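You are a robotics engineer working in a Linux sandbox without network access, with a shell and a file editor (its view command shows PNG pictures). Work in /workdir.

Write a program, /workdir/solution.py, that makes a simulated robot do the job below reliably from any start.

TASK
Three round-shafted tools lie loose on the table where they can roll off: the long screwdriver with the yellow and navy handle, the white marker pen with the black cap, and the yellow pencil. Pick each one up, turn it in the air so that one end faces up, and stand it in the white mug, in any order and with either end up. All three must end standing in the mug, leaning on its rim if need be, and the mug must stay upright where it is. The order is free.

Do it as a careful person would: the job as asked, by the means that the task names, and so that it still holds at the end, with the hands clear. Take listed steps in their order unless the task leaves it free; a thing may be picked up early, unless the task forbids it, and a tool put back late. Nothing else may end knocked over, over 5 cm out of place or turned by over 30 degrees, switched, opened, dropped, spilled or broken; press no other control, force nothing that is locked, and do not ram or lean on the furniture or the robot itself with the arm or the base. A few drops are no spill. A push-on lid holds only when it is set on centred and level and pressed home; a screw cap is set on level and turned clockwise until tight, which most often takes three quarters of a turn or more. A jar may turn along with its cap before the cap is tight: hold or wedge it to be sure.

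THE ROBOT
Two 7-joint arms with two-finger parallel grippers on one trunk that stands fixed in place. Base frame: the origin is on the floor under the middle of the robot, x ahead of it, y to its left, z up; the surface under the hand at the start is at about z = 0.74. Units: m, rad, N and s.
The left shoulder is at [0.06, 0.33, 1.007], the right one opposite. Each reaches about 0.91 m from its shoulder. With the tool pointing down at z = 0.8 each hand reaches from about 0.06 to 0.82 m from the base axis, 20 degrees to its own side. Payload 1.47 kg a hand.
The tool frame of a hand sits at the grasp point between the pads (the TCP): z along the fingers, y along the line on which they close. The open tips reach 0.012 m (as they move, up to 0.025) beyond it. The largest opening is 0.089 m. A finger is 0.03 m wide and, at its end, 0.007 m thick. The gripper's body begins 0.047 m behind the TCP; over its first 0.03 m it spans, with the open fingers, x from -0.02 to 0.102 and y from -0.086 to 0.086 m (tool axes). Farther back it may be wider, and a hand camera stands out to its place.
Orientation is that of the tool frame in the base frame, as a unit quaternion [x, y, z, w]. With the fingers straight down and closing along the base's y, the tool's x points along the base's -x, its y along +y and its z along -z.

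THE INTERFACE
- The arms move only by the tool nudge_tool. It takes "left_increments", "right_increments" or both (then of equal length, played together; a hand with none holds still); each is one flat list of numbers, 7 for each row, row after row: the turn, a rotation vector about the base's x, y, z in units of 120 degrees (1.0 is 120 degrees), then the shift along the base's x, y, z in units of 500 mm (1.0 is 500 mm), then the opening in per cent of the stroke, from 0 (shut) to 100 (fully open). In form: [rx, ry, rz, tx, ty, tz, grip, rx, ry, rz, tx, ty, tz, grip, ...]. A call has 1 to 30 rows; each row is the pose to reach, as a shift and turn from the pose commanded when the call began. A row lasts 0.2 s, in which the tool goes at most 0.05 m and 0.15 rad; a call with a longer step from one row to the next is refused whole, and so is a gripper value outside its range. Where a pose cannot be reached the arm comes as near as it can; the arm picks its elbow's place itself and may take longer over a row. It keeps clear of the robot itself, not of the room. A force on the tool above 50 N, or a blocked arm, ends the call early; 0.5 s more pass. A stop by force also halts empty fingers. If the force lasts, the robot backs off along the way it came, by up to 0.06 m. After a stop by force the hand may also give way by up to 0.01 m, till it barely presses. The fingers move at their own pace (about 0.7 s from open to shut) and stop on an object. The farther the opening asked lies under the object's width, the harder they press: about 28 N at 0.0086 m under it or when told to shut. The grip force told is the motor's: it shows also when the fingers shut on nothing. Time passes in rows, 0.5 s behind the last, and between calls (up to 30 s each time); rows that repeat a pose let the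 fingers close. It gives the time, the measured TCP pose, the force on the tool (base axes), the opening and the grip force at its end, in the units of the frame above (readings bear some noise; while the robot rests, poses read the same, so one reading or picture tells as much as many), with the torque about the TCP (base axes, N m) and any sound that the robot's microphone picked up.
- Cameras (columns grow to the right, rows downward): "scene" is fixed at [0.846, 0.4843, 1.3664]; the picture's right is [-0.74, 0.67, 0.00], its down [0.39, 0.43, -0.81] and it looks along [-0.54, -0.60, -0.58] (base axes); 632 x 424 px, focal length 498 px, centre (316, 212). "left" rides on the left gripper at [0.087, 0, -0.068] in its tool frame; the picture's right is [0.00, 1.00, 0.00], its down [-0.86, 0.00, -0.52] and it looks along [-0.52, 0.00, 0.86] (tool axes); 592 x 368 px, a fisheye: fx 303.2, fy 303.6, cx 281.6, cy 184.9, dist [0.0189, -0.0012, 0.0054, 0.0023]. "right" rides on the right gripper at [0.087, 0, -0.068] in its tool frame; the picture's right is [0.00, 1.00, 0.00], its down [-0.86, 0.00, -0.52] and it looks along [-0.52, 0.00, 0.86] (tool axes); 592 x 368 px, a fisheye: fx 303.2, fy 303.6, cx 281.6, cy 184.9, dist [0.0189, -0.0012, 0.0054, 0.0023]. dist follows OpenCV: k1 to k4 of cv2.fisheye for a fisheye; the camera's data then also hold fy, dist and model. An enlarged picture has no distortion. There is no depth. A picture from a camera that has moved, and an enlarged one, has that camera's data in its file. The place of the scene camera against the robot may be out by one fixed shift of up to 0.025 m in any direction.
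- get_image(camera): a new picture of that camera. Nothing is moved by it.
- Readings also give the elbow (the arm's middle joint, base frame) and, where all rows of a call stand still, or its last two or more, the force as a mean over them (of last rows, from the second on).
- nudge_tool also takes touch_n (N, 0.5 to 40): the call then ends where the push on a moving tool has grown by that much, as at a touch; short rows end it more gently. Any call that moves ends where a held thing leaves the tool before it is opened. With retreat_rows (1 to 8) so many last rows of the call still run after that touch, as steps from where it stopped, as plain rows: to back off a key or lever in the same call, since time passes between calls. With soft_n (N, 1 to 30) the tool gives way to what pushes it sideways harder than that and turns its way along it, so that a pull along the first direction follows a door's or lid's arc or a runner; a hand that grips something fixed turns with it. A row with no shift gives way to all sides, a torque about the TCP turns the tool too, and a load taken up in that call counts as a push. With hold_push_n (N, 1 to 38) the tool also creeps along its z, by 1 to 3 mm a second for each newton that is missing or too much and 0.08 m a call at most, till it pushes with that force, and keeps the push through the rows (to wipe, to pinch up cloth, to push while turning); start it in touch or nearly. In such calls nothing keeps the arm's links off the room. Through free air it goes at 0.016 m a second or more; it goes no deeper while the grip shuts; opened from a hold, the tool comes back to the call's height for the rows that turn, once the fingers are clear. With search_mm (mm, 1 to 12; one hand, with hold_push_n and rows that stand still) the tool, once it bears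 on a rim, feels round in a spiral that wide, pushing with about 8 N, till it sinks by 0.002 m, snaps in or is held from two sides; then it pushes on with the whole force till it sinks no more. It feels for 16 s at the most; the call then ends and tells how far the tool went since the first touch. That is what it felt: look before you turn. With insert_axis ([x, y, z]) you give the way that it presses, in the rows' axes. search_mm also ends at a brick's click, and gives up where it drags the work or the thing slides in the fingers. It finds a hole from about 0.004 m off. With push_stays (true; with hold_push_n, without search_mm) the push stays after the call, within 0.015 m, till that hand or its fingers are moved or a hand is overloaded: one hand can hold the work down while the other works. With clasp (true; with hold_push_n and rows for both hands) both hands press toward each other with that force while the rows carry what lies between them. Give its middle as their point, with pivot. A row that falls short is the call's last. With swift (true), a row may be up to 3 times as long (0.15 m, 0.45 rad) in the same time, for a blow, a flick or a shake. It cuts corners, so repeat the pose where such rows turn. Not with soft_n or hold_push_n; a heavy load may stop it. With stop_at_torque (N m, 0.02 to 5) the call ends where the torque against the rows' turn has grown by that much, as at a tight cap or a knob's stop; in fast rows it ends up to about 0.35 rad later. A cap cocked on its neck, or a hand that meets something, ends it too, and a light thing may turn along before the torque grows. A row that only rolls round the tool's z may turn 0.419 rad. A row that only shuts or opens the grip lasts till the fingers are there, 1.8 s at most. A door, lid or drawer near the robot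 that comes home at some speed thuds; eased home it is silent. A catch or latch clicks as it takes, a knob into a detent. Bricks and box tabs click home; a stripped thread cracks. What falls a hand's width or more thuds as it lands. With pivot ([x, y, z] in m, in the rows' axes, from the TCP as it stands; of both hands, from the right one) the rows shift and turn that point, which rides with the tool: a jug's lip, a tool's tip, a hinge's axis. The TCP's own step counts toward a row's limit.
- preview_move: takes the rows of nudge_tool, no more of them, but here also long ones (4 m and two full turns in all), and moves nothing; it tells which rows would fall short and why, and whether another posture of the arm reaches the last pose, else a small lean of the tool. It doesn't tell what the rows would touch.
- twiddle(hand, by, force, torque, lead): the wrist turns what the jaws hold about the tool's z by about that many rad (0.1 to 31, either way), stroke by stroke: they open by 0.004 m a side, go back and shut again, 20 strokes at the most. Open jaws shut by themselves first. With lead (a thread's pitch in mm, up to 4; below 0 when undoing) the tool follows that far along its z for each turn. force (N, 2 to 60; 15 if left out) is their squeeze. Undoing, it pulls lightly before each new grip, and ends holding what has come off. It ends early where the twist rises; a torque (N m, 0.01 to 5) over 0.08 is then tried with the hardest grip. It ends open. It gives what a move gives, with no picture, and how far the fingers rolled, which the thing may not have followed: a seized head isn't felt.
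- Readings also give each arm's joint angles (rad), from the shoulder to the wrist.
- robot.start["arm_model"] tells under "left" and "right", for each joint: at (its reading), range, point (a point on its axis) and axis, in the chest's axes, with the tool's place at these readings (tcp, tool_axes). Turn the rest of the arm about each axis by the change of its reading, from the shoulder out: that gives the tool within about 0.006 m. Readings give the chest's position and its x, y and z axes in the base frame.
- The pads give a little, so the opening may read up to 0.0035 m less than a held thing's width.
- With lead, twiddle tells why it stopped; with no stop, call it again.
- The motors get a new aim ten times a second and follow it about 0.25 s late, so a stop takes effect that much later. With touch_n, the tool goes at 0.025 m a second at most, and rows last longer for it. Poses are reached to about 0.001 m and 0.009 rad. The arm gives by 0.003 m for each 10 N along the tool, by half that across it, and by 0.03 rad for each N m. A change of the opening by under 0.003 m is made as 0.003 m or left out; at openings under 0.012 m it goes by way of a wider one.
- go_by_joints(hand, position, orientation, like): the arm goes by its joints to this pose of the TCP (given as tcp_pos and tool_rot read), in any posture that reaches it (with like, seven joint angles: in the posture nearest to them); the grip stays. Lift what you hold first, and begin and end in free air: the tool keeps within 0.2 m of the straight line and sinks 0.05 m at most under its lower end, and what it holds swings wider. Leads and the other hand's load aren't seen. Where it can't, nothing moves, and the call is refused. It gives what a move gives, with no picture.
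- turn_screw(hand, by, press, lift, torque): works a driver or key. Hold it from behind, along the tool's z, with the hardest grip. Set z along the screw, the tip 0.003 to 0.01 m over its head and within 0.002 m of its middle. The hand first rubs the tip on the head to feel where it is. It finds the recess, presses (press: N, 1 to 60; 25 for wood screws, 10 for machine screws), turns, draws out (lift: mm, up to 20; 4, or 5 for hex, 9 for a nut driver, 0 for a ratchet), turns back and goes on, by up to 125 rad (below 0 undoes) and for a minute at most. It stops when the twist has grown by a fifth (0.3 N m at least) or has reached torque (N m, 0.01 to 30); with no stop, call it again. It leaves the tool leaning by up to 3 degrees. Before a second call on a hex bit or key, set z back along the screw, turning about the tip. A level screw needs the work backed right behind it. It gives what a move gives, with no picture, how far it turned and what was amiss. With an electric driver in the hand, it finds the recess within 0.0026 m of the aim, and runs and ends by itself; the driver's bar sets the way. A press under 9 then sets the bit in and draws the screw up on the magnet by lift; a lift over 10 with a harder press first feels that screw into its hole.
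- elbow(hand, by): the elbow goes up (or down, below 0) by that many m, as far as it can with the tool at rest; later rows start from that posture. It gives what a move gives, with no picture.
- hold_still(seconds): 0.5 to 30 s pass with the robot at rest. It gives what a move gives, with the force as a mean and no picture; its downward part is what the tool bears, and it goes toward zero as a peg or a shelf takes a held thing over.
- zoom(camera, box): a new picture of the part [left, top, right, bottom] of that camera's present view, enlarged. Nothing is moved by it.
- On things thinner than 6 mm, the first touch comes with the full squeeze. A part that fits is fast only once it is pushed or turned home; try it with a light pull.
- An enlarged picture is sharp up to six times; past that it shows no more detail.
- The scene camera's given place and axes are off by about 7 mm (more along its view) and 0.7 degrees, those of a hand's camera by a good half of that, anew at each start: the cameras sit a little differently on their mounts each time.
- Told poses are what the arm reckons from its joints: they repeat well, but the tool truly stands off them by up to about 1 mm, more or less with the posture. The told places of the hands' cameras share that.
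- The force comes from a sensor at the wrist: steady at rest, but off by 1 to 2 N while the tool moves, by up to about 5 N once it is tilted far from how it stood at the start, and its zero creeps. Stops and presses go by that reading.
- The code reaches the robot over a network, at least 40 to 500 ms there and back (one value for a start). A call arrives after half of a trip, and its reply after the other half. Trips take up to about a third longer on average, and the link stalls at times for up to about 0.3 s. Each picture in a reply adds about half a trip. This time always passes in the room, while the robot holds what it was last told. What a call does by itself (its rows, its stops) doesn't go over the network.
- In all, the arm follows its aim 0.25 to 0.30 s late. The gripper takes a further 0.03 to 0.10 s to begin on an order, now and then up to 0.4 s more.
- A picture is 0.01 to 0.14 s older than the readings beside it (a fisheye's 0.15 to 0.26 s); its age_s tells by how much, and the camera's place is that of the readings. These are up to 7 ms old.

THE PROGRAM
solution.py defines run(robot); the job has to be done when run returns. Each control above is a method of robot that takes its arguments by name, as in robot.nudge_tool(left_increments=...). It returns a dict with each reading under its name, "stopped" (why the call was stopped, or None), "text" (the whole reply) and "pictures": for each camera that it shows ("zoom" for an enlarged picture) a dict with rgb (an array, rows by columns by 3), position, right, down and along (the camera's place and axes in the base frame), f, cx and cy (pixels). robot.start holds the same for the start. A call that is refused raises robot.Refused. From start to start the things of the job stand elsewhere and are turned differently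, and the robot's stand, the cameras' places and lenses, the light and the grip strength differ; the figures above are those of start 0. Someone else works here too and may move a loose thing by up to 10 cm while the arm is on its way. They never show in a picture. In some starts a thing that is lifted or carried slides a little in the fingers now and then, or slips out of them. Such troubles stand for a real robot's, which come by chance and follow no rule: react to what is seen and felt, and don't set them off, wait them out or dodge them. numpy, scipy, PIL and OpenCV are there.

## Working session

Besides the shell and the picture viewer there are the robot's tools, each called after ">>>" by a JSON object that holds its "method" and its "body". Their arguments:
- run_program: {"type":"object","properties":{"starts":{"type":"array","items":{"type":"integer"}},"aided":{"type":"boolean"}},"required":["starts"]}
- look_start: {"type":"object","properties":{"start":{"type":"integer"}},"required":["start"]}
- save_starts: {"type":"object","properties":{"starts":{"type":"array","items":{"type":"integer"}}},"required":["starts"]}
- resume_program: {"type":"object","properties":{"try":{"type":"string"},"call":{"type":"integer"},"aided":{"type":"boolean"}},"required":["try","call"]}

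Start 0 reads:
time: 0.0
left_tcp_pos: [0.4344, 0.1586, 1.072]
left_tool_rot: [0.0, 1.0, 0.0, -0.001]
left_wrist_force: [0.0, 0.0, 0.0]
left_torque: [0.0, 0.0, 0.0]
left_gripper_width: 0.0888
left_grip_force: 0.1
left_joint angles: [1.422, -0.363, -0.827, 1.97, -0.267, 1.429, -2.475]
left_elbow: [0.088, 0.406, 1.2941]
right_tcp_pos: [0.3528, -0.1693, 1.1311]
right_tool_rot: [0.0, 1.0, 0.0, -0.001]
right_wrist_force: [0.0, 0.0, 0.0]
right_torque: [0.0, 0.0, 0.0]
right_gripper_width: 0.0888
right_grip_force: 0.0
right_joint angles: [1.131, -0.525, -0.438, 2.0, -0.213, 1.623, -2.405]
right_elbow: [0.035, -0.435, 1.2838]
chest position: [0.0, -0.0001, 1.0069]
chest axes: [[1.0, -0.0002, 0.0], [0.0002, 1.0, 0.0], [0.0, 0.0, 1.0]]
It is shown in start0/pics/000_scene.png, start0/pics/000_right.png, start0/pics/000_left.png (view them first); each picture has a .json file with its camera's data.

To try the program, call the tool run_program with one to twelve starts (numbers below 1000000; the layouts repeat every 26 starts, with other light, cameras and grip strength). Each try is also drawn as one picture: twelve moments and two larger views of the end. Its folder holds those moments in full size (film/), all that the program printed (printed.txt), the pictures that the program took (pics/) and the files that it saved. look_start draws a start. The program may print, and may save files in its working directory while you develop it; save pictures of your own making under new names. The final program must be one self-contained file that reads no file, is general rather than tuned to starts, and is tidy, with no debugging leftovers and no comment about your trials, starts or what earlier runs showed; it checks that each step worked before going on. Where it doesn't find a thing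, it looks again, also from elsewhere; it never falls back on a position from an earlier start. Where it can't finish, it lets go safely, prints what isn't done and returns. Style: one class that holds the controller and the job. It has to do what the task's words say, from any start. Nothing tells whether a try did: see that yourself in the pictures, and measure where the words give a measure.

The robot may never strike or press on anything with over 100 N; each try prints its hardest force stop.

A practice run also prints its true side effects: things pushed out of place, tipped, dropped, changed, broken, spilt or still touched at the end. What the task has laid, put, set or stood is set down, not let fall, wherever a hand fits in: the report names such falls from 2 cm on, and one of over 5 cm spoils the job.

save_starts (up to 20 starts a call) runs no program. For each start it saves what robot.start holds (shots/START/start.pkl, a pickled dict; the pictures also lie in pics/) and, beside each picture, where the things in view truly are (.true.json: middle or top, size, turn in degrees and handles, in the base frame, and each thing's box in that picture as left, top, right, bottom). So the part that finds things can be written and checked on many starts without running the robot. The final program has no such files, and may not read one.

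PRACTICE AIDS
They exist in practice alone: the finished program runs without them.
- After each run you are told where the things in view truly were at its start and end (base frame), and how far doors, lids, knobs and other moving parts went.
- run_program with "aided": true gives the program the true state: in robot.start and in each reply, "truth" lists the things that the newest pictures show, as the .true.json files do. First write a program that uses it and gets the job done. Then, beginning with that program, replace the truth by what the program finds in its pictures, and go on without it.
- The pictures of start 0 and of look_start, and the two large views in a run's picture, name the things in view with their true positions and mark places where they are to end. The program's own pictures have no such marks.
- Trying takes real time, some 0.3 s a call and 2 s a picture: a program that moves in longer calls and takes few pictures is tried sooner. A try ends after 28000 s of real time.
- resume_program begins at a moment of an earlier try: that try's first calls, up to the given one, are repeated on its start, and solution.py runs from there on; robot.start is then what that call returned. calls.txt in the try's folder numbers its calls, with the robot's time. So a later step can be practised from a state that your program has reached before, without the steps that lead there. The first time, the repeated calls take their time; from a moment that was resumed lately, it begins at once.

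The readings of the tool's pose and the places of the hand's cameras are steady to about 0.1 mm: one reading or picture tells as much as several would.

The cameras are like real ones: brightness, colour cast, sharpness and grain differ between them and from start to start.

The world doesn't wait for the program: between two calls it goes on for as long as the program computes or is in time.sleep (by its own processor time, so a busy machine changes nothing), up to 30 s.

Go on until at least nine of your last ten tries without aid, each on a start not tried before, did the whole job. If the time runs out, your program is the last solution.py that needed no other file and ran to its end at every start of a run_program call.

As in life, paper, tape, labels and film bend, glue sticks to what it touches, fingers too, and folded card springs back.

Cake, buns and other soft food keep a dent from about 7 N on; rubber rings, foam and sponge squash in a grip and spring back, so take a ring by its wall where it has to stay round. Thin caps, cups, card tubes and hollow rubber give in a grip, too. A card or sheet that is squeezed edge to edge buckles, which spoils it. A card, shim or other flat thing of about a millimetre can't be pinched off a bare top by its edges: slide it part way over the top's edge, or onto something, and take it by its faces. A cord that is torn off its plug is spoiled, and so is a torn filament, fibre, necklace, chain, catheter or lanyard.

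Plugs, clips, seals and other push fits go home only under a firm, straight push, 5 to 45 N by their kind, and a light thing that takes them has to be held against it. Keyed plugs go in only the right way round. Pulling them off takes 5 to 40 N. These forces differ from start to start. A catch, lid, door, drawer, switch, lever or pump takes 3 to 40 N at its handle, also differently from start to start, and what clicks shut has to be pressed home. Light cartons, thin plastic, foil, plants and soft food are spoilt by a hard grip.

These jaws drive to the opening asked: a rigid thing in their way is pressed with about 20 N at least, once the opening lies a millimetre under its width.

```bash
cd /workdir; ls -laR . | head -50; cat start0/pics/*.json; nproc; python3 -c "import numpy, scipy, cv2, PIL; print(numpy.__version__, scipy.__version__, cv2.__version__)"; pip list 2>/dev/null
```

```text
.:
total 16
drwxr-xr-x  4 agent agent 4096 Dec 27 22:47 .
drwxr-xr-x 22 root  root  4096 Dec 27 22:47 ..
drwxr-xr-x  2 agent agent 4096 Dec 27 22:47 pics
drwxr-xr-x  3 agent agent 4096 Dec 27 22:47 start0

./pics:
total 8
drwxr-xr-x 2 agent agent 4096 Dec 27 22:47 .
drwxr-xr-x 4 agent agent 4096 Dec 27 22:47 ..

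./start0:
total 12
drwxr-xr-x 3 agent agent 4096 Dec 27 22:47 .
drwxr-xr-x 4 agent agent 4096 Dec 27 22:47 ..
drwxr-xr-x 2 agent agent 4096 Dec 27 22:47 pics

./start0/pics:
total 1048
drwxr-xr-x 2 agent agent   4096 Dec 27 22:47 .
drwxr-xr-x 3 agent agent   4096 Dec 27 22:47 ..
-rw-r--r-- 1 agent agent    271 Jan  1  1970 000_left.json
-rw-r--r-- 1 agent agent 335985 Jan  1  1970 000_left.png
-rw-r--r-- 1 agent agent    271 Jan  1  1970 000_right.json
-rw-r--r-- 1 agent agent 287205 Jan  1  1970 000_right.png
-rw-r--r-- 1 agent agent    193 Jan  1  1970 000_scene.json
-rw-r--r-- 1 agent agent 419370 Jan  1  1970 000_scene.png
{"position": [0.3492, 0.1584, 1.1392], "right": [0.0011, 1.0, 0.0004], "down": [0.8575, -0.0011, 0.5144], "along": [0.5144, -0.0002, -0.8576], "f": 303.2, "cx": 281.6, "cy": 184.9, "fy": 303.6, "dist": [0.0189, -0.0012, 0.0054, 0.0023], "model": "fisheye", "age_s": 0.21}{"position": [0.2661, -0.1677, 1.1975], "right": [0.002, 1.0, 0.0005], "down": [0.8576, -0.002, 0.5144], "along": [0.5144, -0.0006, -0.8576], "f": 303.2, "cx": 281.6, "cy": 184.9, "fy": 303.6, "dist": [0.0189, -0.0012, 0.0054, 0.0023], "model": "fisheye", "age_s": 0.184}{"position": [0.846, 0.4843, 1.3664], "right": [-0.744, 0.6682, 0.0], "down": [0.3889, 0.433, -0.8132], "along": [-0.5434, -0.605, -0.582], "f": 497.5, "cx": 316.0, "cy": 212.0, "age_s": 0.099}2
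2.3.5 1.16.1 4.12.0
```

View /workdir/start0/pics/000_scene.png

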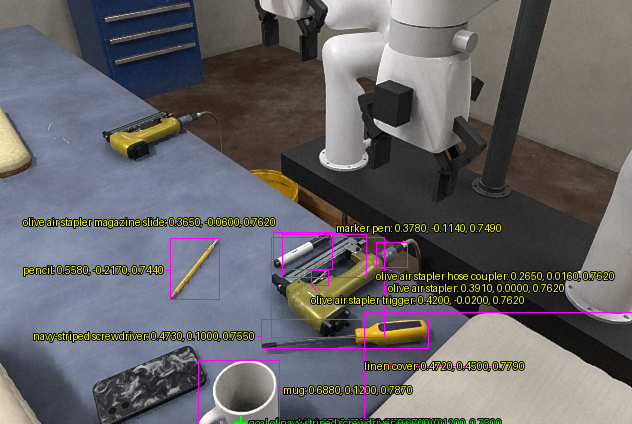

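View /workdir/start0/pics/000_left.png

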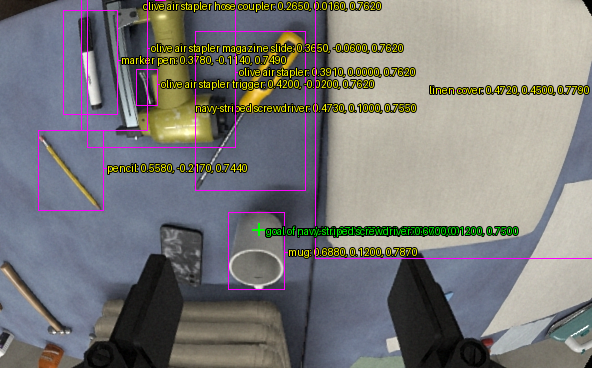

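View /workdir/start0/pics/000_right.png

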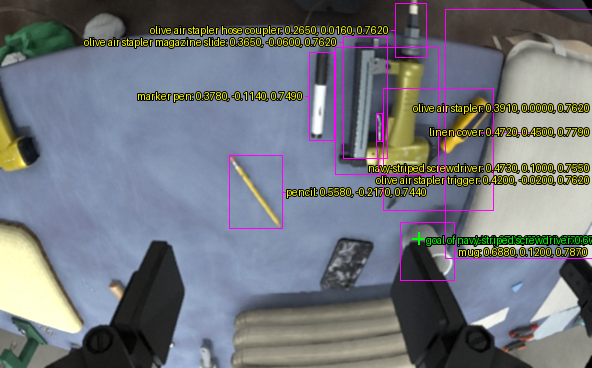

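>>> {"method": "save_starts", "body": {"starts": [0,1,2,3,4,5,6,7,8,9,10,11,12,13,14,15,16,17,18,19]}}

```text
shots/0: start.pkl, pics/000_scene.true.json, pics/000_right.true.json, pics/000_left.true.json
shots/1: start.pkl, pics/000_scene.true.json, pics/000_right.true.json, pics/000_left.true.json
shots/2: start.pkl, pics/000_scene.true.json, pics/000_right.true.json, pics/000_left.true.json
shots/3: start.pkl, pics/000_scene.true.json, pics/000_right.true.json, pics/000_left.true.json
shots/4: start.pkl, pics/000_scene.true.json, pics/000_right.true.json, pics/000_left.true.json
shots/5: start.pkl, pics/000_scene.true.json, pics/000_right.true.json, pics/000_left.true.json
shots/6: start.pkl, pics/000_scene.true.json, pics/000_right.true.json, pics/000_left.true.json
shots/7: start.pkl, pics/000_scene.true.json, pics/000_right.true.json, pics/000_left.true.json
shots/8: start.pkl, pics/000_scene.true.json, pics/000_right.true.json, pics/000_left.true.json
shots/9: start.pkl, pics/000_scene.true.json, pics/000_right.true.json, pics/000_left.true.json
shots/10: start.pkl, pics/000_scene.true.json, pics/000_right.true.json, pics/000_left.true.json
shots/11: start.pkl, pics/000_scene.true.json, pics/000_right.true.json, pics/000_left.true.json
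shots/12: start.pkl, pics/000_scene.true.json, pics/000_right.true.json, pics/000_left.true.json
shots/13: start.pkl, pics/000_scene.true.json, pics/000_right.true.json, pics/000_left.true.json
shots/14: start.pkl, pics/000_scene.true.json, pics/000_right.true.json, pics/000_left.true.json
shots/15: start.pkl, pics/000_scene.true.json, pics/000_right.true.json, pics/000_left.true.json
shots/16: start.pkl, pics/000_scene.true.json, pics/000_right.true.json, pics/000_left.true.json
shots/17: start.pkl, pics/000_scene.true.json, pics/000_right.true.json, pics/000_left.true.json
shots/18: start.pkl, pics/000_scene.true.json, pics/000_right.true.json, pics/000_left.true.json
shots/19: start.pkl, pics/000_scene.true.json, pics/000_right.true.json, pics/000_left.true.json
```

>>> {"method": "save_starts", "body": {"starts": [20,21,22,23,24,25,26,27,28,29,30,31,32,33,34,35,36,37,38,39]}}

```text
shots/20: start.pkl, pics/000_scene.true.json, pics/000_right.true.json, pics/000_left.true.json
shots/21: start.pkl, pics/000_scene.true.json, pics/000_right.true.json, pics/000_left.true.json
shots/22: start.pkl, pics/000_scene.true.json, pics/000_right.true.json, pics/000_left.true.json
shots/23: start.pkl, pics/000_scene.true.json, pics/000_right.true.json, pics/000_left.true.json
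shots/24: start.pkl, pics/000_scene.true.json, pics/000_right.true.json, pics/000_left.true.json
shots/25: start.pkl, pics/000_scene.true.json, pics/000_right.true.json, pics/000_left.true.json
shots/26: start.pkl, pics/000_scene.true.json, pics/000_right.true.json, pics/000_left.true.json
shots/27: start.pkl, pics/000_scene.true.json, pics/000_right.true.json, pics/000_left.true.json
shots/28: start.pkl, pics/000_scene.true.json, pics/000_right.true.json, pics/000_left.true.json
shots/29: start.pkl, pics/000_scene.true.json, pics/000_right.true.json, pics/000_left.true.json
shots/30: start.pkl, pics/000_scene.true.json, pics/000_right.true.json, pics/000_left.true.json
shots/31: start.pkl, pics/000_scene.true.json, pics/000_right.true.json, pics/000_left.true.json
shots/32: start.pkl, pics/000_scene.true.json, pics/000_right.true.json, pics/000_left.true.json
shots/33: start.pkl, pics/000_scene.true.json, pics/000_right.true.json, pics/000_left.true.json
shots/34: start.pkl, pics/000_scene.true.json, pics/000_right.true.json, pics/000_left.true.json
shots/35: start.pkl, pics/000_scene.true.json, pics/000_right.true.json, pics/000_left.true.json
shots/36: start.pkl, pics/000_scene.true.json, pics/000_right.true.json, pics/000_left.true.json
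shots/37: start.pkl, pics/000_scene.true.json, pics/000_right.true.json, pics/000_left.true.json
shots/38: start.pkl, pics/000_scene.true.json, pics/000_right.true.json, pics/000_left.true.json
shots/39: start.pkl, pics/000_scene.true.json, pics/000_right.true.json, pics/000_left.true.json
```

```bash
cd /workdir; ls shots/0 shots/0/pics; cat shots/0/pics/000_scene.true.json; echo; python3 -c "
import pickle
d=pickle.load(open('shots/0/start.pkl','rb'))
for k,v in d.items():
    if k=='pictures':
        for c,p in v.items(): print(c,{a:(b if a!='rgb' else b.shape) for a,b in p.items()})
    else: print(k,repr(v))
"
```

```text
shots/0:
pics
start.pkl

shots/0/pics:
000_left.json
000_left.png
000_left.true.json
000_right.json
000_right.png
000_right.true.json
000_scene.json
000_scene.png
000_scene.true.json
{"time_s": 0.0, "things": [{"name": "marker pen", "centre": [0.378, -0.114, 0.749], "size": [0.135, 0.02, 0.018], "yaw": 179.0, "tilt": 0, "foot_top_z": [0.74, 0.758], "box": [273, 232, 332, 269]}, {"name": "mug", "centre": [0.688, 0.12, 0.787], "size": [0.116, 0.078, 0.095], "yaw": 0.0, "tilt": 0, "foot_top_z": [0.74, 0.835], "handles": [[0.742, 0.12, 0.795]], "box": [198, 360, 279, 424]}, {"name": "pencil", "centre": [0.558, -0.217, 0.744], "size": [0.172, 0.008, 0.008], "yaw": 30.0, "tilt": 0, "foot_top_z": [0.74, 0.748], "box": [170, 238, 219, 299]}, {"name": "navy-striped screwdriver", "centre": [0.473, 0.1, 0.755], "size": [0.264, 0.03, 0.03], "yaw": -34.0, "tilt": 0, "foot_top_z": [0.74, 0.77], "box": [261, 319, 428, 348]}, {"name": "olive air stapler", "centre": [0.391, 0.0, 0.762], "size": [0.163, 0.044, 0.215], "yaw": -89.0, "tilt": 90, "foot_top_z": [0.74, 0.784], "box": [271, 237, 384, 337]}, {"name": "olive air stapler trigger", "centre": [0.42, -0.02,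 0.762], "moves": "turns", "axis": [0.0, 0.0, -1.0], "pivot": [0.441, -0.016, 0.762], "now": -0.0, "shut_open": [0.0, 14.0], "box": [311, 270, 328, 285]}, {"name": "olive air stapler hose coupler", "centre": [0.265, 0.016, 0.762], "size": [0.027, 0.027, 0.074], "yaw": -89.0, "tilt": 90, "foot_top_z": [0.748, 0.775], "box": [376, 242, 407, 267]}, {"name": "olive air stapler magazine slide", "centre": [0.365, -0.06, 0.762], "handles": [[0.294, -0.053, 0.762]], "moves": "slides", "axis": [-1.0, -0.02, 0.0], "now": 0.0, "shut_open": [0.0, 0.11], "box": [282, 234, 366, 277]}, {"name": "linen cover", "centre": [0.472, 0.45, 0.779], "corners": [[0.702, 0.25, 0.749], [0.68, 0.672, 0.749], [0.234, 0.651, 0.753], [0.252, 0.227, 0.752]], "top_z": 0.798, "own_corners": [[0.241, 0.657, 0.751], [0.263, 0.22, 0.75], [0.697, 0.25, 0.742], [0.675, 0.672, 0.742]], "lies_open": 0.82, "box": [364, 312, 632, 424]}]}
stopped None
text 'time: 0.0\nleft_tcp_pos: [0.4344, 0.1586, 1.072]\nleft_tool_rot: [0.0, 1.0, 0.0, -0.001]\nleft_wrist_force: [0.0, 0.0, 0.0]\nleft_torque: [0.0, 0.0, 0.0]\nleft_gripper_width: 0.0888\nleft_grip_force: 0.1\nleft_joint angles: [1.422, -0.363, -0.827, 1.97, -0.267, 1.429, -2.475]\nleft_elbow: [0.088, 0.406, 1.2941]\nright_tcp_pos: [0.3528, -0.1693, 1.1311]\nright_tool_rot: [0.0, 1.0, 0.0, -0.001]\nright_wrist_force: [0.0, 0.0, 0.0]\nright_torque: [0.0, 0.0, 0.0]\nright_gripper_width: 0.0888\nright_grip_force: 0.0\nright_joint angles: [1.131, -0.525, -0.438, 2.0, -0.213, 1.623, -2.405]\nright_elbow: [0.035, -0.435, 1.2838]\nchest position: [0.0, -0.0001, 1.0069]\nchest axes: [[1.0, -0.0002, 0.0], [0.0002, 1.0, 0.0], [0.0, 0.0, 1.0]]'
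time 0.0
left_tcp_pos [0.4344, 0.1586, 1.072]
left_tool_rot [0.0, 1.0, 0.0, -0.001]
left_wrist_force [0.0, 0.0, 0.0]
left_torque [0.0, 0.0, 0.0]
left_gripper_width 0.0888
left_grip_force 0.1
left_joint angles [1.422, -0.363, -0.827, 1.97, -0.267, 1.429, -2.475]
left_elbow [0.088, 0.406, 1.2941]
right_tcp_pos [0.3528, -0.1693, 1.1311]
right_tool_rot [0.0, 1.0, 0.0, -0.001]
right_wrist_force [0.0, 0.0, 0.0]
right_torque [0.0, 0.0, 0.0]
right_gripper_width 0.0888
right_grip_force 0.0
right_joint angles [1.131, -0.525, -0.438, 2.0, -0.213, 1.623, -2.405]
right_elbow [0.035, -0.435, 1.2838]
chest position [0.0, -0.0001, 1.0069]
chest axes [[1.0, -0.0002, 0.0], [0.0002, 1.0, 0.0], [0.0, 0.0, 1.0]]
scene {'position': array([0.846 , 0.4843, 1.3664]), 'right': array([-0.744 ,  0.6682,  0.    ]), 'down': array([ 0.3889,  0.433 , -0.8132]), 'along': array([-0.5434, -0.605 , -0.582 ]), 'f': 497.5, 'cx': 316.0, 'cy': 212.0, 'age_s': 0.099, 'rgb': (424, 632, 3)}
right {'position': array([ 0.2661, -0.1677,  1.1975]), 'right': array([2.e-03, 1.e+00, 5.e-04]), 'down': array([ 0.8576, -0.002 ,  0.5144]), 'along': array([ 5.144e-01, -6.000e-04, -8.576e-01]), 'f': 303.2, 'cx': 281.6, 'cy': 184.9, 'fy': 303.6, 'dist': array([ 0.0189, -0.0012,  0.0054,  0.0023]), 'model': 'fisheye', 'age_s': 0.184, 'rgb': (368, 592, 3)}
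left {'position': array([0.3492, 0.1584, 1.1392]), 'right': array([1.1e-03, 1.0e+00, 4.0e-04]), 'down': array([ 0.8575, -0.0011,  0.5144]), 'along': array([ 5.144e-01, -2.000e-04, -8.576e-01]), 'f': 303.2, 'cx': 281.6, 'cy': 184.9, 'fy': 303.6, 'dist': array([ 0.0189, -0.0012,  0.0054,  0.0023]), 'model': 'fisheye', 'age_s': 0.21, 'rgb': (368, 592, 3)}
arm_model {'left': {'at': [1.42192, -0.3625, -0.82764, 1.96995, -0.26669, 1.4296, -2.47453], 'range': [[-3.05433, 3.05433], [-2.02458, 2.05949], [-3.05433, 3.05433], [-0.05236, 3.15905], [-3.05433, 3.05433], [-1.65806, 3.10669], [-3.05433, 3.05433]], 'point': [[0.06, 0.33, 0.0], [0.06, 0.33, 0.0], [0.0446, 0.4327, 0.274], [0.0877, 0.4056, 0.2866], [0.3752, 0.2055, 0.3118], [0.3752, 0.2055, 0.3118], [0.4347, 0.1586, 0.2147]], 'axis': [[0.0, 0.0, -1.0], [0.9889, 0.1484, 0.0], [0.0526, -0.3507, -0.935], [0.567, 0.7812, -0.2611], [-0.7779, 0.6121, 0.1424], [0.6184, 0.7859, -0.0003], [0.0015, -0.0008, 1.0]], 'slides': [False, False, False, False, False, False, False], 'tcp': [0.4345, 0.1587, 0.0649], 'tool_axes': [[-1.0, -0.0004, 0.0015], [-0.0004, 1.0, 0.0008], [-0.0015, 0.0008, -1.0]]}, 'right': {'at': [1.13132, -0.52465, -0.4372, 1.99997, -0.21258, 1.62385, -2.40559], 'range': [[-3.05433, 3.05433], [-2.02458, 2.05949], [-3.05433, 3.05433], [-0.05236, 3.15905], [-3.05433, 3.05433], [-1.65806, 3.10669], [-3.05433, 3.05433]], 'point': [[0.06, -0.33, 0.0], [0.06, -0.33, 0.0], [-0.0024, -0.4628, 0.2536], [0.0352, -0.435, 0.2774], [0.2969, -0.2204, 0.371], [0.2969, -0.2204, 0.371], [0.3531, -0.1693, 0.274]], 'axis': [[0.0, 0.0, 1.0], [-0.905, 0.4254, 0.0], [-0.2131, -0.4534, 0.8655], [-0.664, 0.717, 0.2121], [0.7404, 0.6701, 0.0525], [-0.6711, 0.7414, 0.0015], [-0.0014, 0.0008, -1.0]], 'slides': [False, False, False, False, False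, False, False], 'tcp': [0.3529, -0.1692, 0.1242], 'tool_axes': [[-1.0, 0.0003, 0.0014], [0.0004, 1.0, 0.0008], [-0.0014, 0.0008, -1.0]]}}
```

```bash
cd /workdir; mkdir -p dev; cat > dev/sheet.py <<'E'
import pickle,json,numpy as np,cv2,sys
def load(s): return pickle.load(open(f'/workdir/shots/{s}/start.pkl','rb'))
def truth(s):
    T={}
    for c in ('scene','left','right'):
        for t in json.load(open(f'/workdir/shots/{s}/pics/000_{c}.true.json'))['things']: T[t['name']]=t
    return T
if __name__=='__main__':
    for s in range(26):
        T=truth(s); d=load(s)
        print(s,d['left_tcp_pos'],d['right_tcp_pos'],np.round(d['scene']['position'],2) if 'scene' in d else np.round(d['pictures']['scene']['position'],2))
        for n,t in T.items():
            if 'stapler ' in n: continue
            print('    ',n,t.get('centre'),t.get('size'),t.get('yaw'),t.get('foot_top_z'))
E
python3 dev/sheet.py
```

```text
0 [0.4344, 0.1586, 1.072] [0.3528, -0.1693, 1.1311] [0.85 0.48 1.37]
     marker pen [0.378, -0.114, 0.749] [0.135, 0.02, 0.018] 179.0 [0.74, 0.758]
     mug [0.688, 0.12, 0.787] [0.116, 0.078, 0.095] 0.0 [0.74, 0.835]
     pencil [0.558, -0.217, 0.744] [0.172, 0.008, 0.008] 30.0 [0.74, 0.748]
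     navy-striped screwdriver [0.473, 0.1, 0.755] [0.264, 0.03, 0.03] -34.0 [0.74, 0.77]
     olive air stapler [0.391, 0.0, 0.762] [0.163, 0.044, 0.215] -89.0 [0.74, 0.784]
     linen cover [0.472, 0.45, 0.779] None None None
1 [0.4413, 0.1391, 1.0605] [0.3586, -0.1555, 1.1363] [ 1.01 -0.29  1.46]
     marker pen [0.36, -0.115, 0.749] [0.135, 0.02, 0.018] 0.0 [0.74, 0.758]
     mug [0.688, 0.126, 0.787] [0.116, 0.078, 0.095] -24.0 [0.74, 0.835]
     pencil [0.42, -0.269, 0.744] [0.172, 0.008, 0.008] -133.0 [0.74, 0.748]
     navy-striped screwdriver [0.473, 0.1, 0.755] [0.264, 0.03, 0.03] -34.0 [0.74, 0.77]
     olive air stapler [0.391, 0.0, 0.762] [0.163, 0.044, 0.215] -89.0 [0.74, 0.784]
     linen cover [0.472, 0.45, 0.779] None None None
2 [0.4289, 0.1734, 1.0549] [0.3901, -0.2484, 1.0839] [ 1.06 -0.5   1.44]
     marker pen [0.41, -0.165, 0.749] [0.135, 0.02, 0.018] 0.0 [0.74, 0.758]
     mug [0.746, 0.077, 0.787] [0.116, 0.078, 0.095] -73.0 [0.74, 0.835]
     pencil [0.761, -0.229, 0.744] [0.172, 0.008, 0.008] 126.0 [0.74, 0.748]
     navy-striped screwdriver [0.523, 0.05, 0.755] [0.264, 0.03, 0.03] -34.0 [0.74, 0.77]
     olive air stapler [0.441, -0.05, 0.762] [0.163, 0.044, 0.215] -89.0 [0.74, 0.784]
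     linen cover [0.522, 0.4, 0.779] None None None
     linen tie [0.273, 0.283, 0.696] None None None
     backing strip [0.28, 0.365, 0.715] None None None
3 [0.4129, 0.2104, 1.0477] [0.4122, -0.2095, 1.0767] [0.78 0.49 1.53]
     marker pen [0.41, -0.065, 0.749] [0.135, 0.02, 0.018] 0.0 [0.74, 0.758]
     mug [0.747, 0.169, 0.787] [0.116, 0.078, 0.095] 93.0 [0.74, 0.835]
     pencil [0.664, -0.269, 0.744] [0.172, 0.008, 0.008] 124.0 [0.74, 0.748]
     navy-striped screwdriver [0.523, 0.15, 0.755] [0.264, 0.03, 0.03] -34.0 [0.74, 0.77]
     olive air stapler [0.441, 0.05, 0.762] [0.163, 0.044, 0.215] -89.0 [0.74, 0.784]
     linen cover [0.522, 0.5, 0.779] None None None
     linen tie [0.273, 0.383, 0.696] None None None
     spare seat pad [0.522, 0.5, 0.747] [0.45, 0.455, 0.015] -87.0 [0.74, 0.755]
     backing strip [0.28, 0.465, 0.715] None None None
4 [0.3795, 0.0956, 1.0976] [0.4037, -0.2266, 1.0545] [0.79 0.33 1.62]
     marker pen [0.41, -0.115, 0.749] [0.135, 0.02, 0.018] 0.0 [0.74, 0.758]
     mug [0.775, 0.127, 0.787] [0.116, 0.078, 0.095] -62.0 [0.74, 0.835]
     pencil [0.68, -0.324, 0.744] [0.172, 0.008, 0.008] -109.0 [0.74, 0.748]
     navy-striped screwdriver [0.523, 0.1, 0.755] [0.264, 0.03, 0.03] -34.0 [0.74, 0.77]
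     olive air stapler [0.441, 0.0, 0.762] [0.163, 0.044, 0.215] -89.0 [0.74, 0.784]
5 [0.3806, 0.0914, 1.0704] [0.3995, -0.2329, 1.0623] [0.9  0.37 1.5 ]
     marker pen [0.41, -0.165, 0.749] [0.135, 0.02, 0.018] 0.0 [0.74, 0.758]
     mug [0.82, 0.077, 0.787] [0.116, 0.078, 0.095] 24.0 [0.74, 0.835]
     pencil [0.709, -0.33, 0.744] [0.172, 0.008, 0.008] -122.0 [0.74, 0.748]
     navy-striped screwdriver [0.523, 0.05, 0.755] [0.264, 0.03, 0.03] -34.0 [0.74, 0.77]
     olive air stapler [0.441, -0.05, 0.762] [0.163, 0.044, 0.215] -89.0 [0.74, 0.784]
     linen tie [0.273, 0.283, 0.696] None None None
     linen cover [0.522, 0.4, 0.779] None None None
6 [0.3705, 0.1271, 1.1048] [0.434, -0.261, 1.0614] [ 1.1  -0.28  1.57]
     marker pen [0.41, -0.165, 0.749] [0.135, 0.02, 0.018] 0.0 [0.74, 0.758]
     mug [0.83, 0.071, 0.787] [0.116, 0.078, 0.095] 18.0 [0.74, 0.835]
     pencil [0.778, -0.256, 0.744] [0.172, 0.008, 0.008] 30.0 [0.74, 0.748]
     navy-striped screwdriver [0.523, 0.05, 0.755] [0.264, 0.03, 0.03] -34.0 [0.74, 0.77]
     olive air stapler [0.441, -0.05, 0.762] [0.163, 0.044, 0.215] -89.0 [0.74, 0.784]
     linen cover [0.522, 0.4, 0.779] None None None
     linen tie [0.273, 0.283, 0.696] None None None
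7 [0.3589, 0.1559, 1.1241] [0.413, -0.2091, 1.0494] [0.86 0.27 1.62]
     marker pen [0.36, -0.115, 0.749] [0.135, 0.02, 0.018] 0.0 [0.74, 0.758]
     mug [0.783, 0.153, 0.787] [0.116, 0.078, 0.095] 90.0 [0.74, 0.835]
     pencil [0.564, -0.111, 0.744] [0.172, 0.008, 0.008] -88.0 [0.74, 0.748]
     navy-striped screwdriver [0.473, 0.1, 0.755] [0.264, 0.03, 0.03] -34.0 [0.74, 0.77]
     olive air stapler [0.391, 0.0, 0.762] [0.163, 0.044, 0.215] -89.0 [0.74, 0.784]
8 [0.4154, 0.2049, 1.065] [0.362, -0.1484, 1.1162] [0.83 0.63 1.38]
     marker pen [0.36, -0.065, 0.749] [0.135, 0.02, 0.018] 0.0 [0.74, 0.758]
     mug [0.776, 0.186, 0.787] [0.116, 0.078, 0.095] 14.0 [0.74, 0.835]
     pencil [0.595, -0.184, 0.744] [0.172, 0.008, 0.008] -7.0 [0.74, 0.748]
     navy-striped screwdriver [0.473, 0.15, 0.755] [0.264, 0.03, 0.03] -34.0 [0.74, 0.77]
     olive air stapler [0.391, 0.05, 0.762] [0.163, 0.044, 0.215] -89.0 [0.74, 0.784]
     linen cover [0.472, 0.5, 0.779] None None None
9 [0.3739, 0.1163, 1.0776] [0.337, -0.1993, 1.1177] [ 1.04 -0.16  1.55]
     marker pen [0.46, -0.115, 0.749] [0.135, 0.02, 0.018] 0.0 [0.74, 0.758]
     mug [0.798, 0.126, 0.787] [0.116, 0.078, 0.095] 110.0 [0.74, 0.835]
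     pencil [0.551, -0.223, 0.744] [0.172, 0.008, 0.008] 124.0 [0.74, 0.748]
     navy-striped screwdriver [0.573, 0.1, 0.755] [0.264, 0.03, 0.03] -34.0 [0.74, 0.77]
     olive air stapler [0.491, 0.0, 0.762] [0.163, 0.044, 0.215] -89.0 [0.74, 0.784]
     linen tie [0.323, 0.333, 0.696] None None None
10 [0.3754, 0.1115, 1.1301] [0.3722, -0.121, 1.1243] [0.74 0.66 1.4 ]
     marker pen [0.36, -0.115, 0.749] [0.135, 0.02, 0.018] 0.0 [0.74, 0.758]
     mug [0.688, 0.12, 0.787] [0.116, 0.078, 0.095] 0.0 [0.74, 0.835]
     pencil [0.703, -0.173, 0.744] [0.172, 0.008, 0.008] 155.0 [0.74, 0.748]
     navy-striped screwdriver [0.473, 0.1, 0.755] [0.264, 0.03, 0.03] -34.0 [0.74, 0.77]
     olive air stapler [0.391, 0.0, 0.762] [0.163, 0.044, 0.215] -89.0 [0.74, 0.784]
11 [0.4474, 0.1191, 1.0509] [0.3621, -0.1474, 1.1277] [ 1.01 -0.57  1.48]
     marker pen [0.486, -0.114, 0.749] [0.135, 0.02, 0.018] -4.0 [0.74, 0.758]
     mug [0.793, 0.131, 0.787] [0.116, 0.078, 0.095] -36.0 [0.74, 0.835]
     pencil [0.683, -0.327, 0.744] [0.172, 0.008, 0.008] 82.0 [0.74, 0.748]
     navy-striped screwdriver [0.523, 0.1, 0.755] [0.264, 0.03, 0.03] -34.0 [0.74, 0.77]
     olive air stapler [0.441, 0.0, 0.762] [0.163, 0.044, 0.215] -89.0 [0.74, 0.784]
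     linen cover [0.522, 0.45, 0.779] None None None
     linen tie [0.273, 0.333, 0.696] None None None
12 [0.378, 0.1057, 1.0909] [0.4594, -0.1809, 1.0581] [ 1.09 -0.1   1.57]
     marker pen [0.46, -0.115, 0.749] [0.135, 0.02, 0.018] 0.0 [0.74, 0.758]
     mug [0.788, 0.12, 0.787] [0.116, 0.078, 0.095] 0.0 [0.74, 0.835]
     pencil [0.734, -0.246, 0.744] [0.172, 0.008, 0.008] -119.0 [0.74, 0.748]
     navy-striped screwdriver [0.573, 0.1, 0.755] [0.264, 0.03, 0.03] -34.0 [0.74, 0.77]
     olive air stapler [0.491, 0.0, 0.762] [0.163, 0.044, 0.215] -89.0 [0.74, 0.784]
13 [0.3707, 0.1267, 1.0849] [0.377, -0.2683, 1.0989] [ 0.83 -0.82  1.43]
     marker pen [0.41, -0.165, 0.749] [0.135, 0.02, 0.018] 0.0 [0.74, 0.758]
     mug [0.723, 0.072, 0.787] [0.116, 0.078, 0.095] -165.0 [0.74, 0.835]
     pencil [0.788, -0.361, 0.744] [0.172, 0.008, 0.008] -3.0 [0.74, 0.748]
     navy-striped screwdriver [0.523, 0.05, 0.755] [0.264, 0.03, 0.03] -34.0 [0.74, 0.77]
     olive air stapler [0.441, -0.05, 0.762] [0.163, 0.044, 0.215] -89.0 [0.74, 0.784]
     linen tie [0.273, 0.283, 0.696] None None None
     linen cover [0.522, 0.4, 0.779] None None None
     backing strip [0.28, 0.365, 0.715] None None None
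14 [0.3499, 0.1758, 1.1132] [0.3658, -0.1394, 1.1186] [0.88 0.44 1.48]
     marker pen [0.41, -0.115, 0.749] [0.135, 0.02, 0.018] 0.0 [0.74, 0.758]
     mug [0.737, 0.134, 0.787] [0.116, 0.078, 0.095] 175.0 [0.74, 0.835]
     pencil [0.588, -0.106, 0.744] [0.172, 0.008, 0.008] 2.0 [0.74, 0.748]
     navy-striped screwdriver [0.523, 0.1, 0.755] [0.264, 0.03, 0.03] -34.0 [0.74, 0.77]
     olive air stapler [0.441, 0.0, 0.762] [0.163, 0.044, 0.215] -89.0 [0.74, 0.784]
15 [0.3567, 0.1614, 1.1267] [0.351, -0.1743, 1.1527] [1.02 0.05 1.58]
     marker pen [0.41, -0.115, 0.749] [0.135, 0.02, 0.018] 0.0 [0.74, 0.758]
     mug [0.778, 0.123, 0.787] [0.116, 0.078, 0.095] -146.0 [0.74, 0.835]
     pencil [0.627, -0.194, 0.744] [0.172, 0.008, 0.008] -88.0 [0.74, 0.748]
     navy-striped screwdriver [0.523, 0.1, 0.755] [0.264, 0.03, 0.03] -34.0 [0.74, 0.77]
     olive air stapler [0.441, 0.0, 0.762] [0.163, 0.044, 0.215] -89.0 [0.74, 0.784]
16 [0.3729, 0.1212, 1.1034] [0.4064, -0.2217, 1.0697] [ 1.19 -0.12  1.44]
     marker pen [0.41, -0.115, 0.749] [0.135, 0.02, 0.018] 0.0 [0.74, 0.758]
     mug [0.821, 0.119, 0.787] [0.116, 0.078, 0.095] -113.0 [0.74, 0.835]
     pencil [0.635, -0.19, 0.744] [0.172, 0.008, 0.008] -58.0 [0.74, 0.748]
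     navy-striped screwdriver [0.523, 0.1, 0.755] [0.264, 0.03, 0.03] -34.0 [0.74, 0.77]
     olive air stapler [0.441, 0.0, 0.762] [0.163, 0.044, 0.215] -89.0 [0.74, 0.784]
17 [0.4048, 0.2239, 1.0614] [0.3673, -0.1345, 1.1477] [0.64 0.53 1.54]
     marker pen [0.41, -0.065, 0.749] [0.135, 0.02, 0.018] 0.0 [0.74, 0.758]
     mug [0.762, 0.158, 0.787] [0.116, 0.078, 0.095] 21.0 [0.74, 0.835]
     pencil [0.62, -0.111, 0.744] [0.172, 0.008, 0.008] 155.0 [0.74, 0.748]
     navy-striped screwdriver [0.523, 0.15, 0.755] [0.264, 0.03, 0.03] -34.0 [0.74, 0.77]
     olive air stapler [0.441, 0.05, 0.762] [0.163, 0.044, 0.215] -89.0 [0.74, 0.784]
     linen cover [0.522, 0.5, 0.779] None None None
     linen tie [0.273, 0.383, 0.696] None None None
     backing strip [0.28, 0.465, 0.715] None None None
18 [0.3691, 0.1288, 1.1165] [0.3926, -0.2439, 1.0822] [0.75 0.39 1.57]
     marker pen [0.36, -0.165, 0.749] [0.135, 0.02, 0.018] 0.0 [0.74, 0.758]
     mug [0.788, 0.101, 0.787] [0.116, 0.078, 0.095] 68.0 [0.74, 0.835]
     pencil [0.685, -0.288, 0.744] [0.172, 0.008, 0.008] -76.0 [0.74, 0.748]
     navy-striped screwdriver [0.473, 0.05, 0.755] [0.264, 0.03, 0.03] -34.0 [0.74, 0.77]
     olive air stapler [0.391, -0.05, 0.762] [0.163, 0.044, 0.215] -89.0 [0.74, 0.784]
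     linen cover [0.472, 0.4, 0.779] None None None
19 [0.3753, 0.1115, 1.088] [0.353, -0.1689, 1.1363] [0.85 0.31 1.58]
     marker pen [0.41, -0.115, 0.749] [0.135, 0.02, 0.018] 0.0 [0.74, 0.758]
     mug [0.79, 0.12, 0.787] [0.116, 0.078, 0.095] 2.0 [0.74, 0.835]
     pencil [0.558, -0.256, 0.744] [0.172, 0.008, 0.008] -175.0 [0.74, 0.748]
     navy-striped screwdriver [0.523, 0.1, 0.755] [0.264, 0.03, 0.03] -34.0 [0.74, 0.77]
     olive air stapler [0.441, 0.0, 0.762] [0.163, 0.044, 0.215] -89.0 [0.74, 0.784]
20 [0.3622, 0.1487, 1.1545] [0.3493, -0.178, 1.11] [ 1.16 -0.12  1.36]
     marker pen [0.36, -0.115, 0.749] [0.135, 0.02, 0.018] 0.0 [0.74, 0.758]
     mug [0.688, 0.12, 0.787] [0.116, 0.078, 0.095] 0.0 [0.74, 0.835]
     pencil [0.62, -0.281, 0.744] [0.172, 0.008, 0.008] 117.0 [0.74, 0.748]
     navy-striped screwdriver [0.473, 0.1, 0.755] [0.264, 0.03, 0.03] -34.0 [0.74, 0.77]
     olive air stapler [0.391, 0.0, 0.762] [0.163, 0.044, 0.215] -89.0 [0.74, 0.784]
21 [0.411, 0.2128, 1.0863] [0.437, -0.1535, 1.0487] [ 1.17 -0.43  1.84]
     marker pen [0.41, -0.065, 0.749] [0.135, 0.02, 0.018] 0.0 [0.74, 0.758]
     mug [0.842, 0.191, 0.787] [0.116, 0.078, 0.095] 72.0 [0.74, 0.835]
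     pencil [0.649, -0.225, 0.744] [0.172, 0.008, 0.008] 166.0 [0.74, 0.748]
     navy-striped screwdriver [0.523, 0.15, 0.755] [0.264, 0.03, 0.03] -34.0 [0.74, 0.77]
     olive air stapler [0.441, 0.05, 0.762] [0.163, 0.044, 0.215] -89.0 [0.74, 0.784]
     linen cover [0.522, 0.5, 0.779] None None None
     linen tie [0.273, 0.383, 0.696] None None None
22 [0.3499, 0.1755, 1.1501] [0.3738, -0.116, 1.137] [1.11 0.26 1.39]
     marker pen [0.41, -0.065, 0.749] [0.135, 0.02, 0.018] 0.0 [0.74, 0.758]
     mug [0.738, 0.179, 0.787] [0.116, 0.078, 0.095] -26.0 [0.74, 0.835]
     pencil [0.631, -0.302, 0.744] [0.172, 0.008, 0.008] 107.0 [0.74, 0.748]
     navy-striped screwdriver [0.523, 0.15, 0.755] [0.264, 0.03, 0.03] -34.0 [0.74, 0.77]
     olive air stapler [0.441, 0.05, 0.762] [0.163, 0.044, 0.215] -89.0 [0.74, 0.784]
23 [0.3814, 0.0878, 1.0776] [0.3364, -0.2009, 1.1439] [1.09 0.13 1.54]
     marker pen [0.46, -0.115, 0.749] [0.135, 0.02, 0.018] 0.0 [0.74, 0.758]
     mug [0.813, 0.113, 0.787] [0.116, 0.078, 0.095] -104.0 [0.74, 0.835]
     pencil [0.684, -0.355, 0.744] [0.172, 0.008, 0.008] -23.0 [0.74, 0.748]
     navy-striped screwdriver [0.573, 0.1, 0.755] [0.264, 0.03, 0.03] -34.0 [0.74, 0.77]
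     olive air stapler [0.491, 0.0, 0.762] [0.163, 0.044, 0.215] -89.0 [0.74, 0.784]
24 [0.4166, 0.2015, 1.0565] [0.4238, -0.1857, 1.0703] [ 1.2  -0.7   1.63]
     marker pen [0.36, -0.115, 0.749] [0.135, 0.02, 0.018] 0.0 [0.74, 0.758]
     mug [0.79, 0.151, 0.787] [0.116, 0.078, 0.095] -69.0 [0.74, 0.835]
     pencil [0.543, -0.213, 0.744] [0.172, 0.008, 0.008] 115.0 [0.74, 0.748]
     navy-striped screwdriver [0.473, 0.1, 0.755] [0.264, 0.03, 0.03] -34.0 [0.74, 0.77]
     olive air stapler [0.391, 0.0, 0.762] [0.163, 0.044, 0.215] -89.0 [0.74, 0.784]
     linen cover [0.472, 0.45, 0.779] None None None
     spare seat pad [0.472, 0.45, 0.747] [0.45, 0.455, 0.015] -87.0 [0.74, 0.755]
     linen tie [0.223, 0.333, 0.696] None None None
     backing strip [0.23, 0.415, 0.715] None None None
25 [0.3799, 0.0949, 1.0904] [0.4115, -0.212, 1.0851] [ 1.18 -0.24  1.4 ]
     marker pen [0.41, -0.115, 0.749] [0.135, 0.02, 0.018] 0.0 [0.74, 0.758]
     mug [0.762, 0.102, 0.787] [0.116, 0.078, 0.095] 4.0 [0.74, 0.835]
     pencil [0.62, -0.353, 0.744] [0.172, 0.008, 0.008] -104.0 [0.74, 0.748]
     navy-striped screwdriver [0.523, 0.1, 0.755] [0.264, 0.03, 0.03] -34.0 [0.74, 0.77]
     olive air stapler [0.441, 0.0, 0.762] [0.163, 0.044, 0.215] -89.0 [0.74, 0.784]
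```

```bash
cd /workdir; cat > dev/mont.py <<'E'
import sys,numpy as np,cv2
sys.path.insert(0,'/workdir/dev')
from sheet import *
cam=sys.argv[1]; out=sys.argv[2]; ss=[int(a) for a in sys.argv[3:]]
ims=[]
for s in ss:
    d=load(s); im=d['pictures'][cam]['rgb'][:,:,::-1].copy()
    im=cv2.resize(im,(592,380))
    cv2.putText(im,str(s),(5,25),0,0.9,(0,255,255),2); ims.append(im)
while len(ims)%3: ims.append(ims[0]*0)
cv2.imwrite(out,np.vstack([np.hstack(ims[i:i+3]) for i in range(0,len(ims),3)]))
E
python3 dev/mont.py scene dev/m1.png 1 2 3 5 6 9 11 13 21; python3 dev/mont.py right dev/m2.png 1 2 3 5 6 9 11 13 21;python3 dev/mont.py left dev/m3.png 1 2 3 5 6 9 11 13 21
```

```text
(no output)
```

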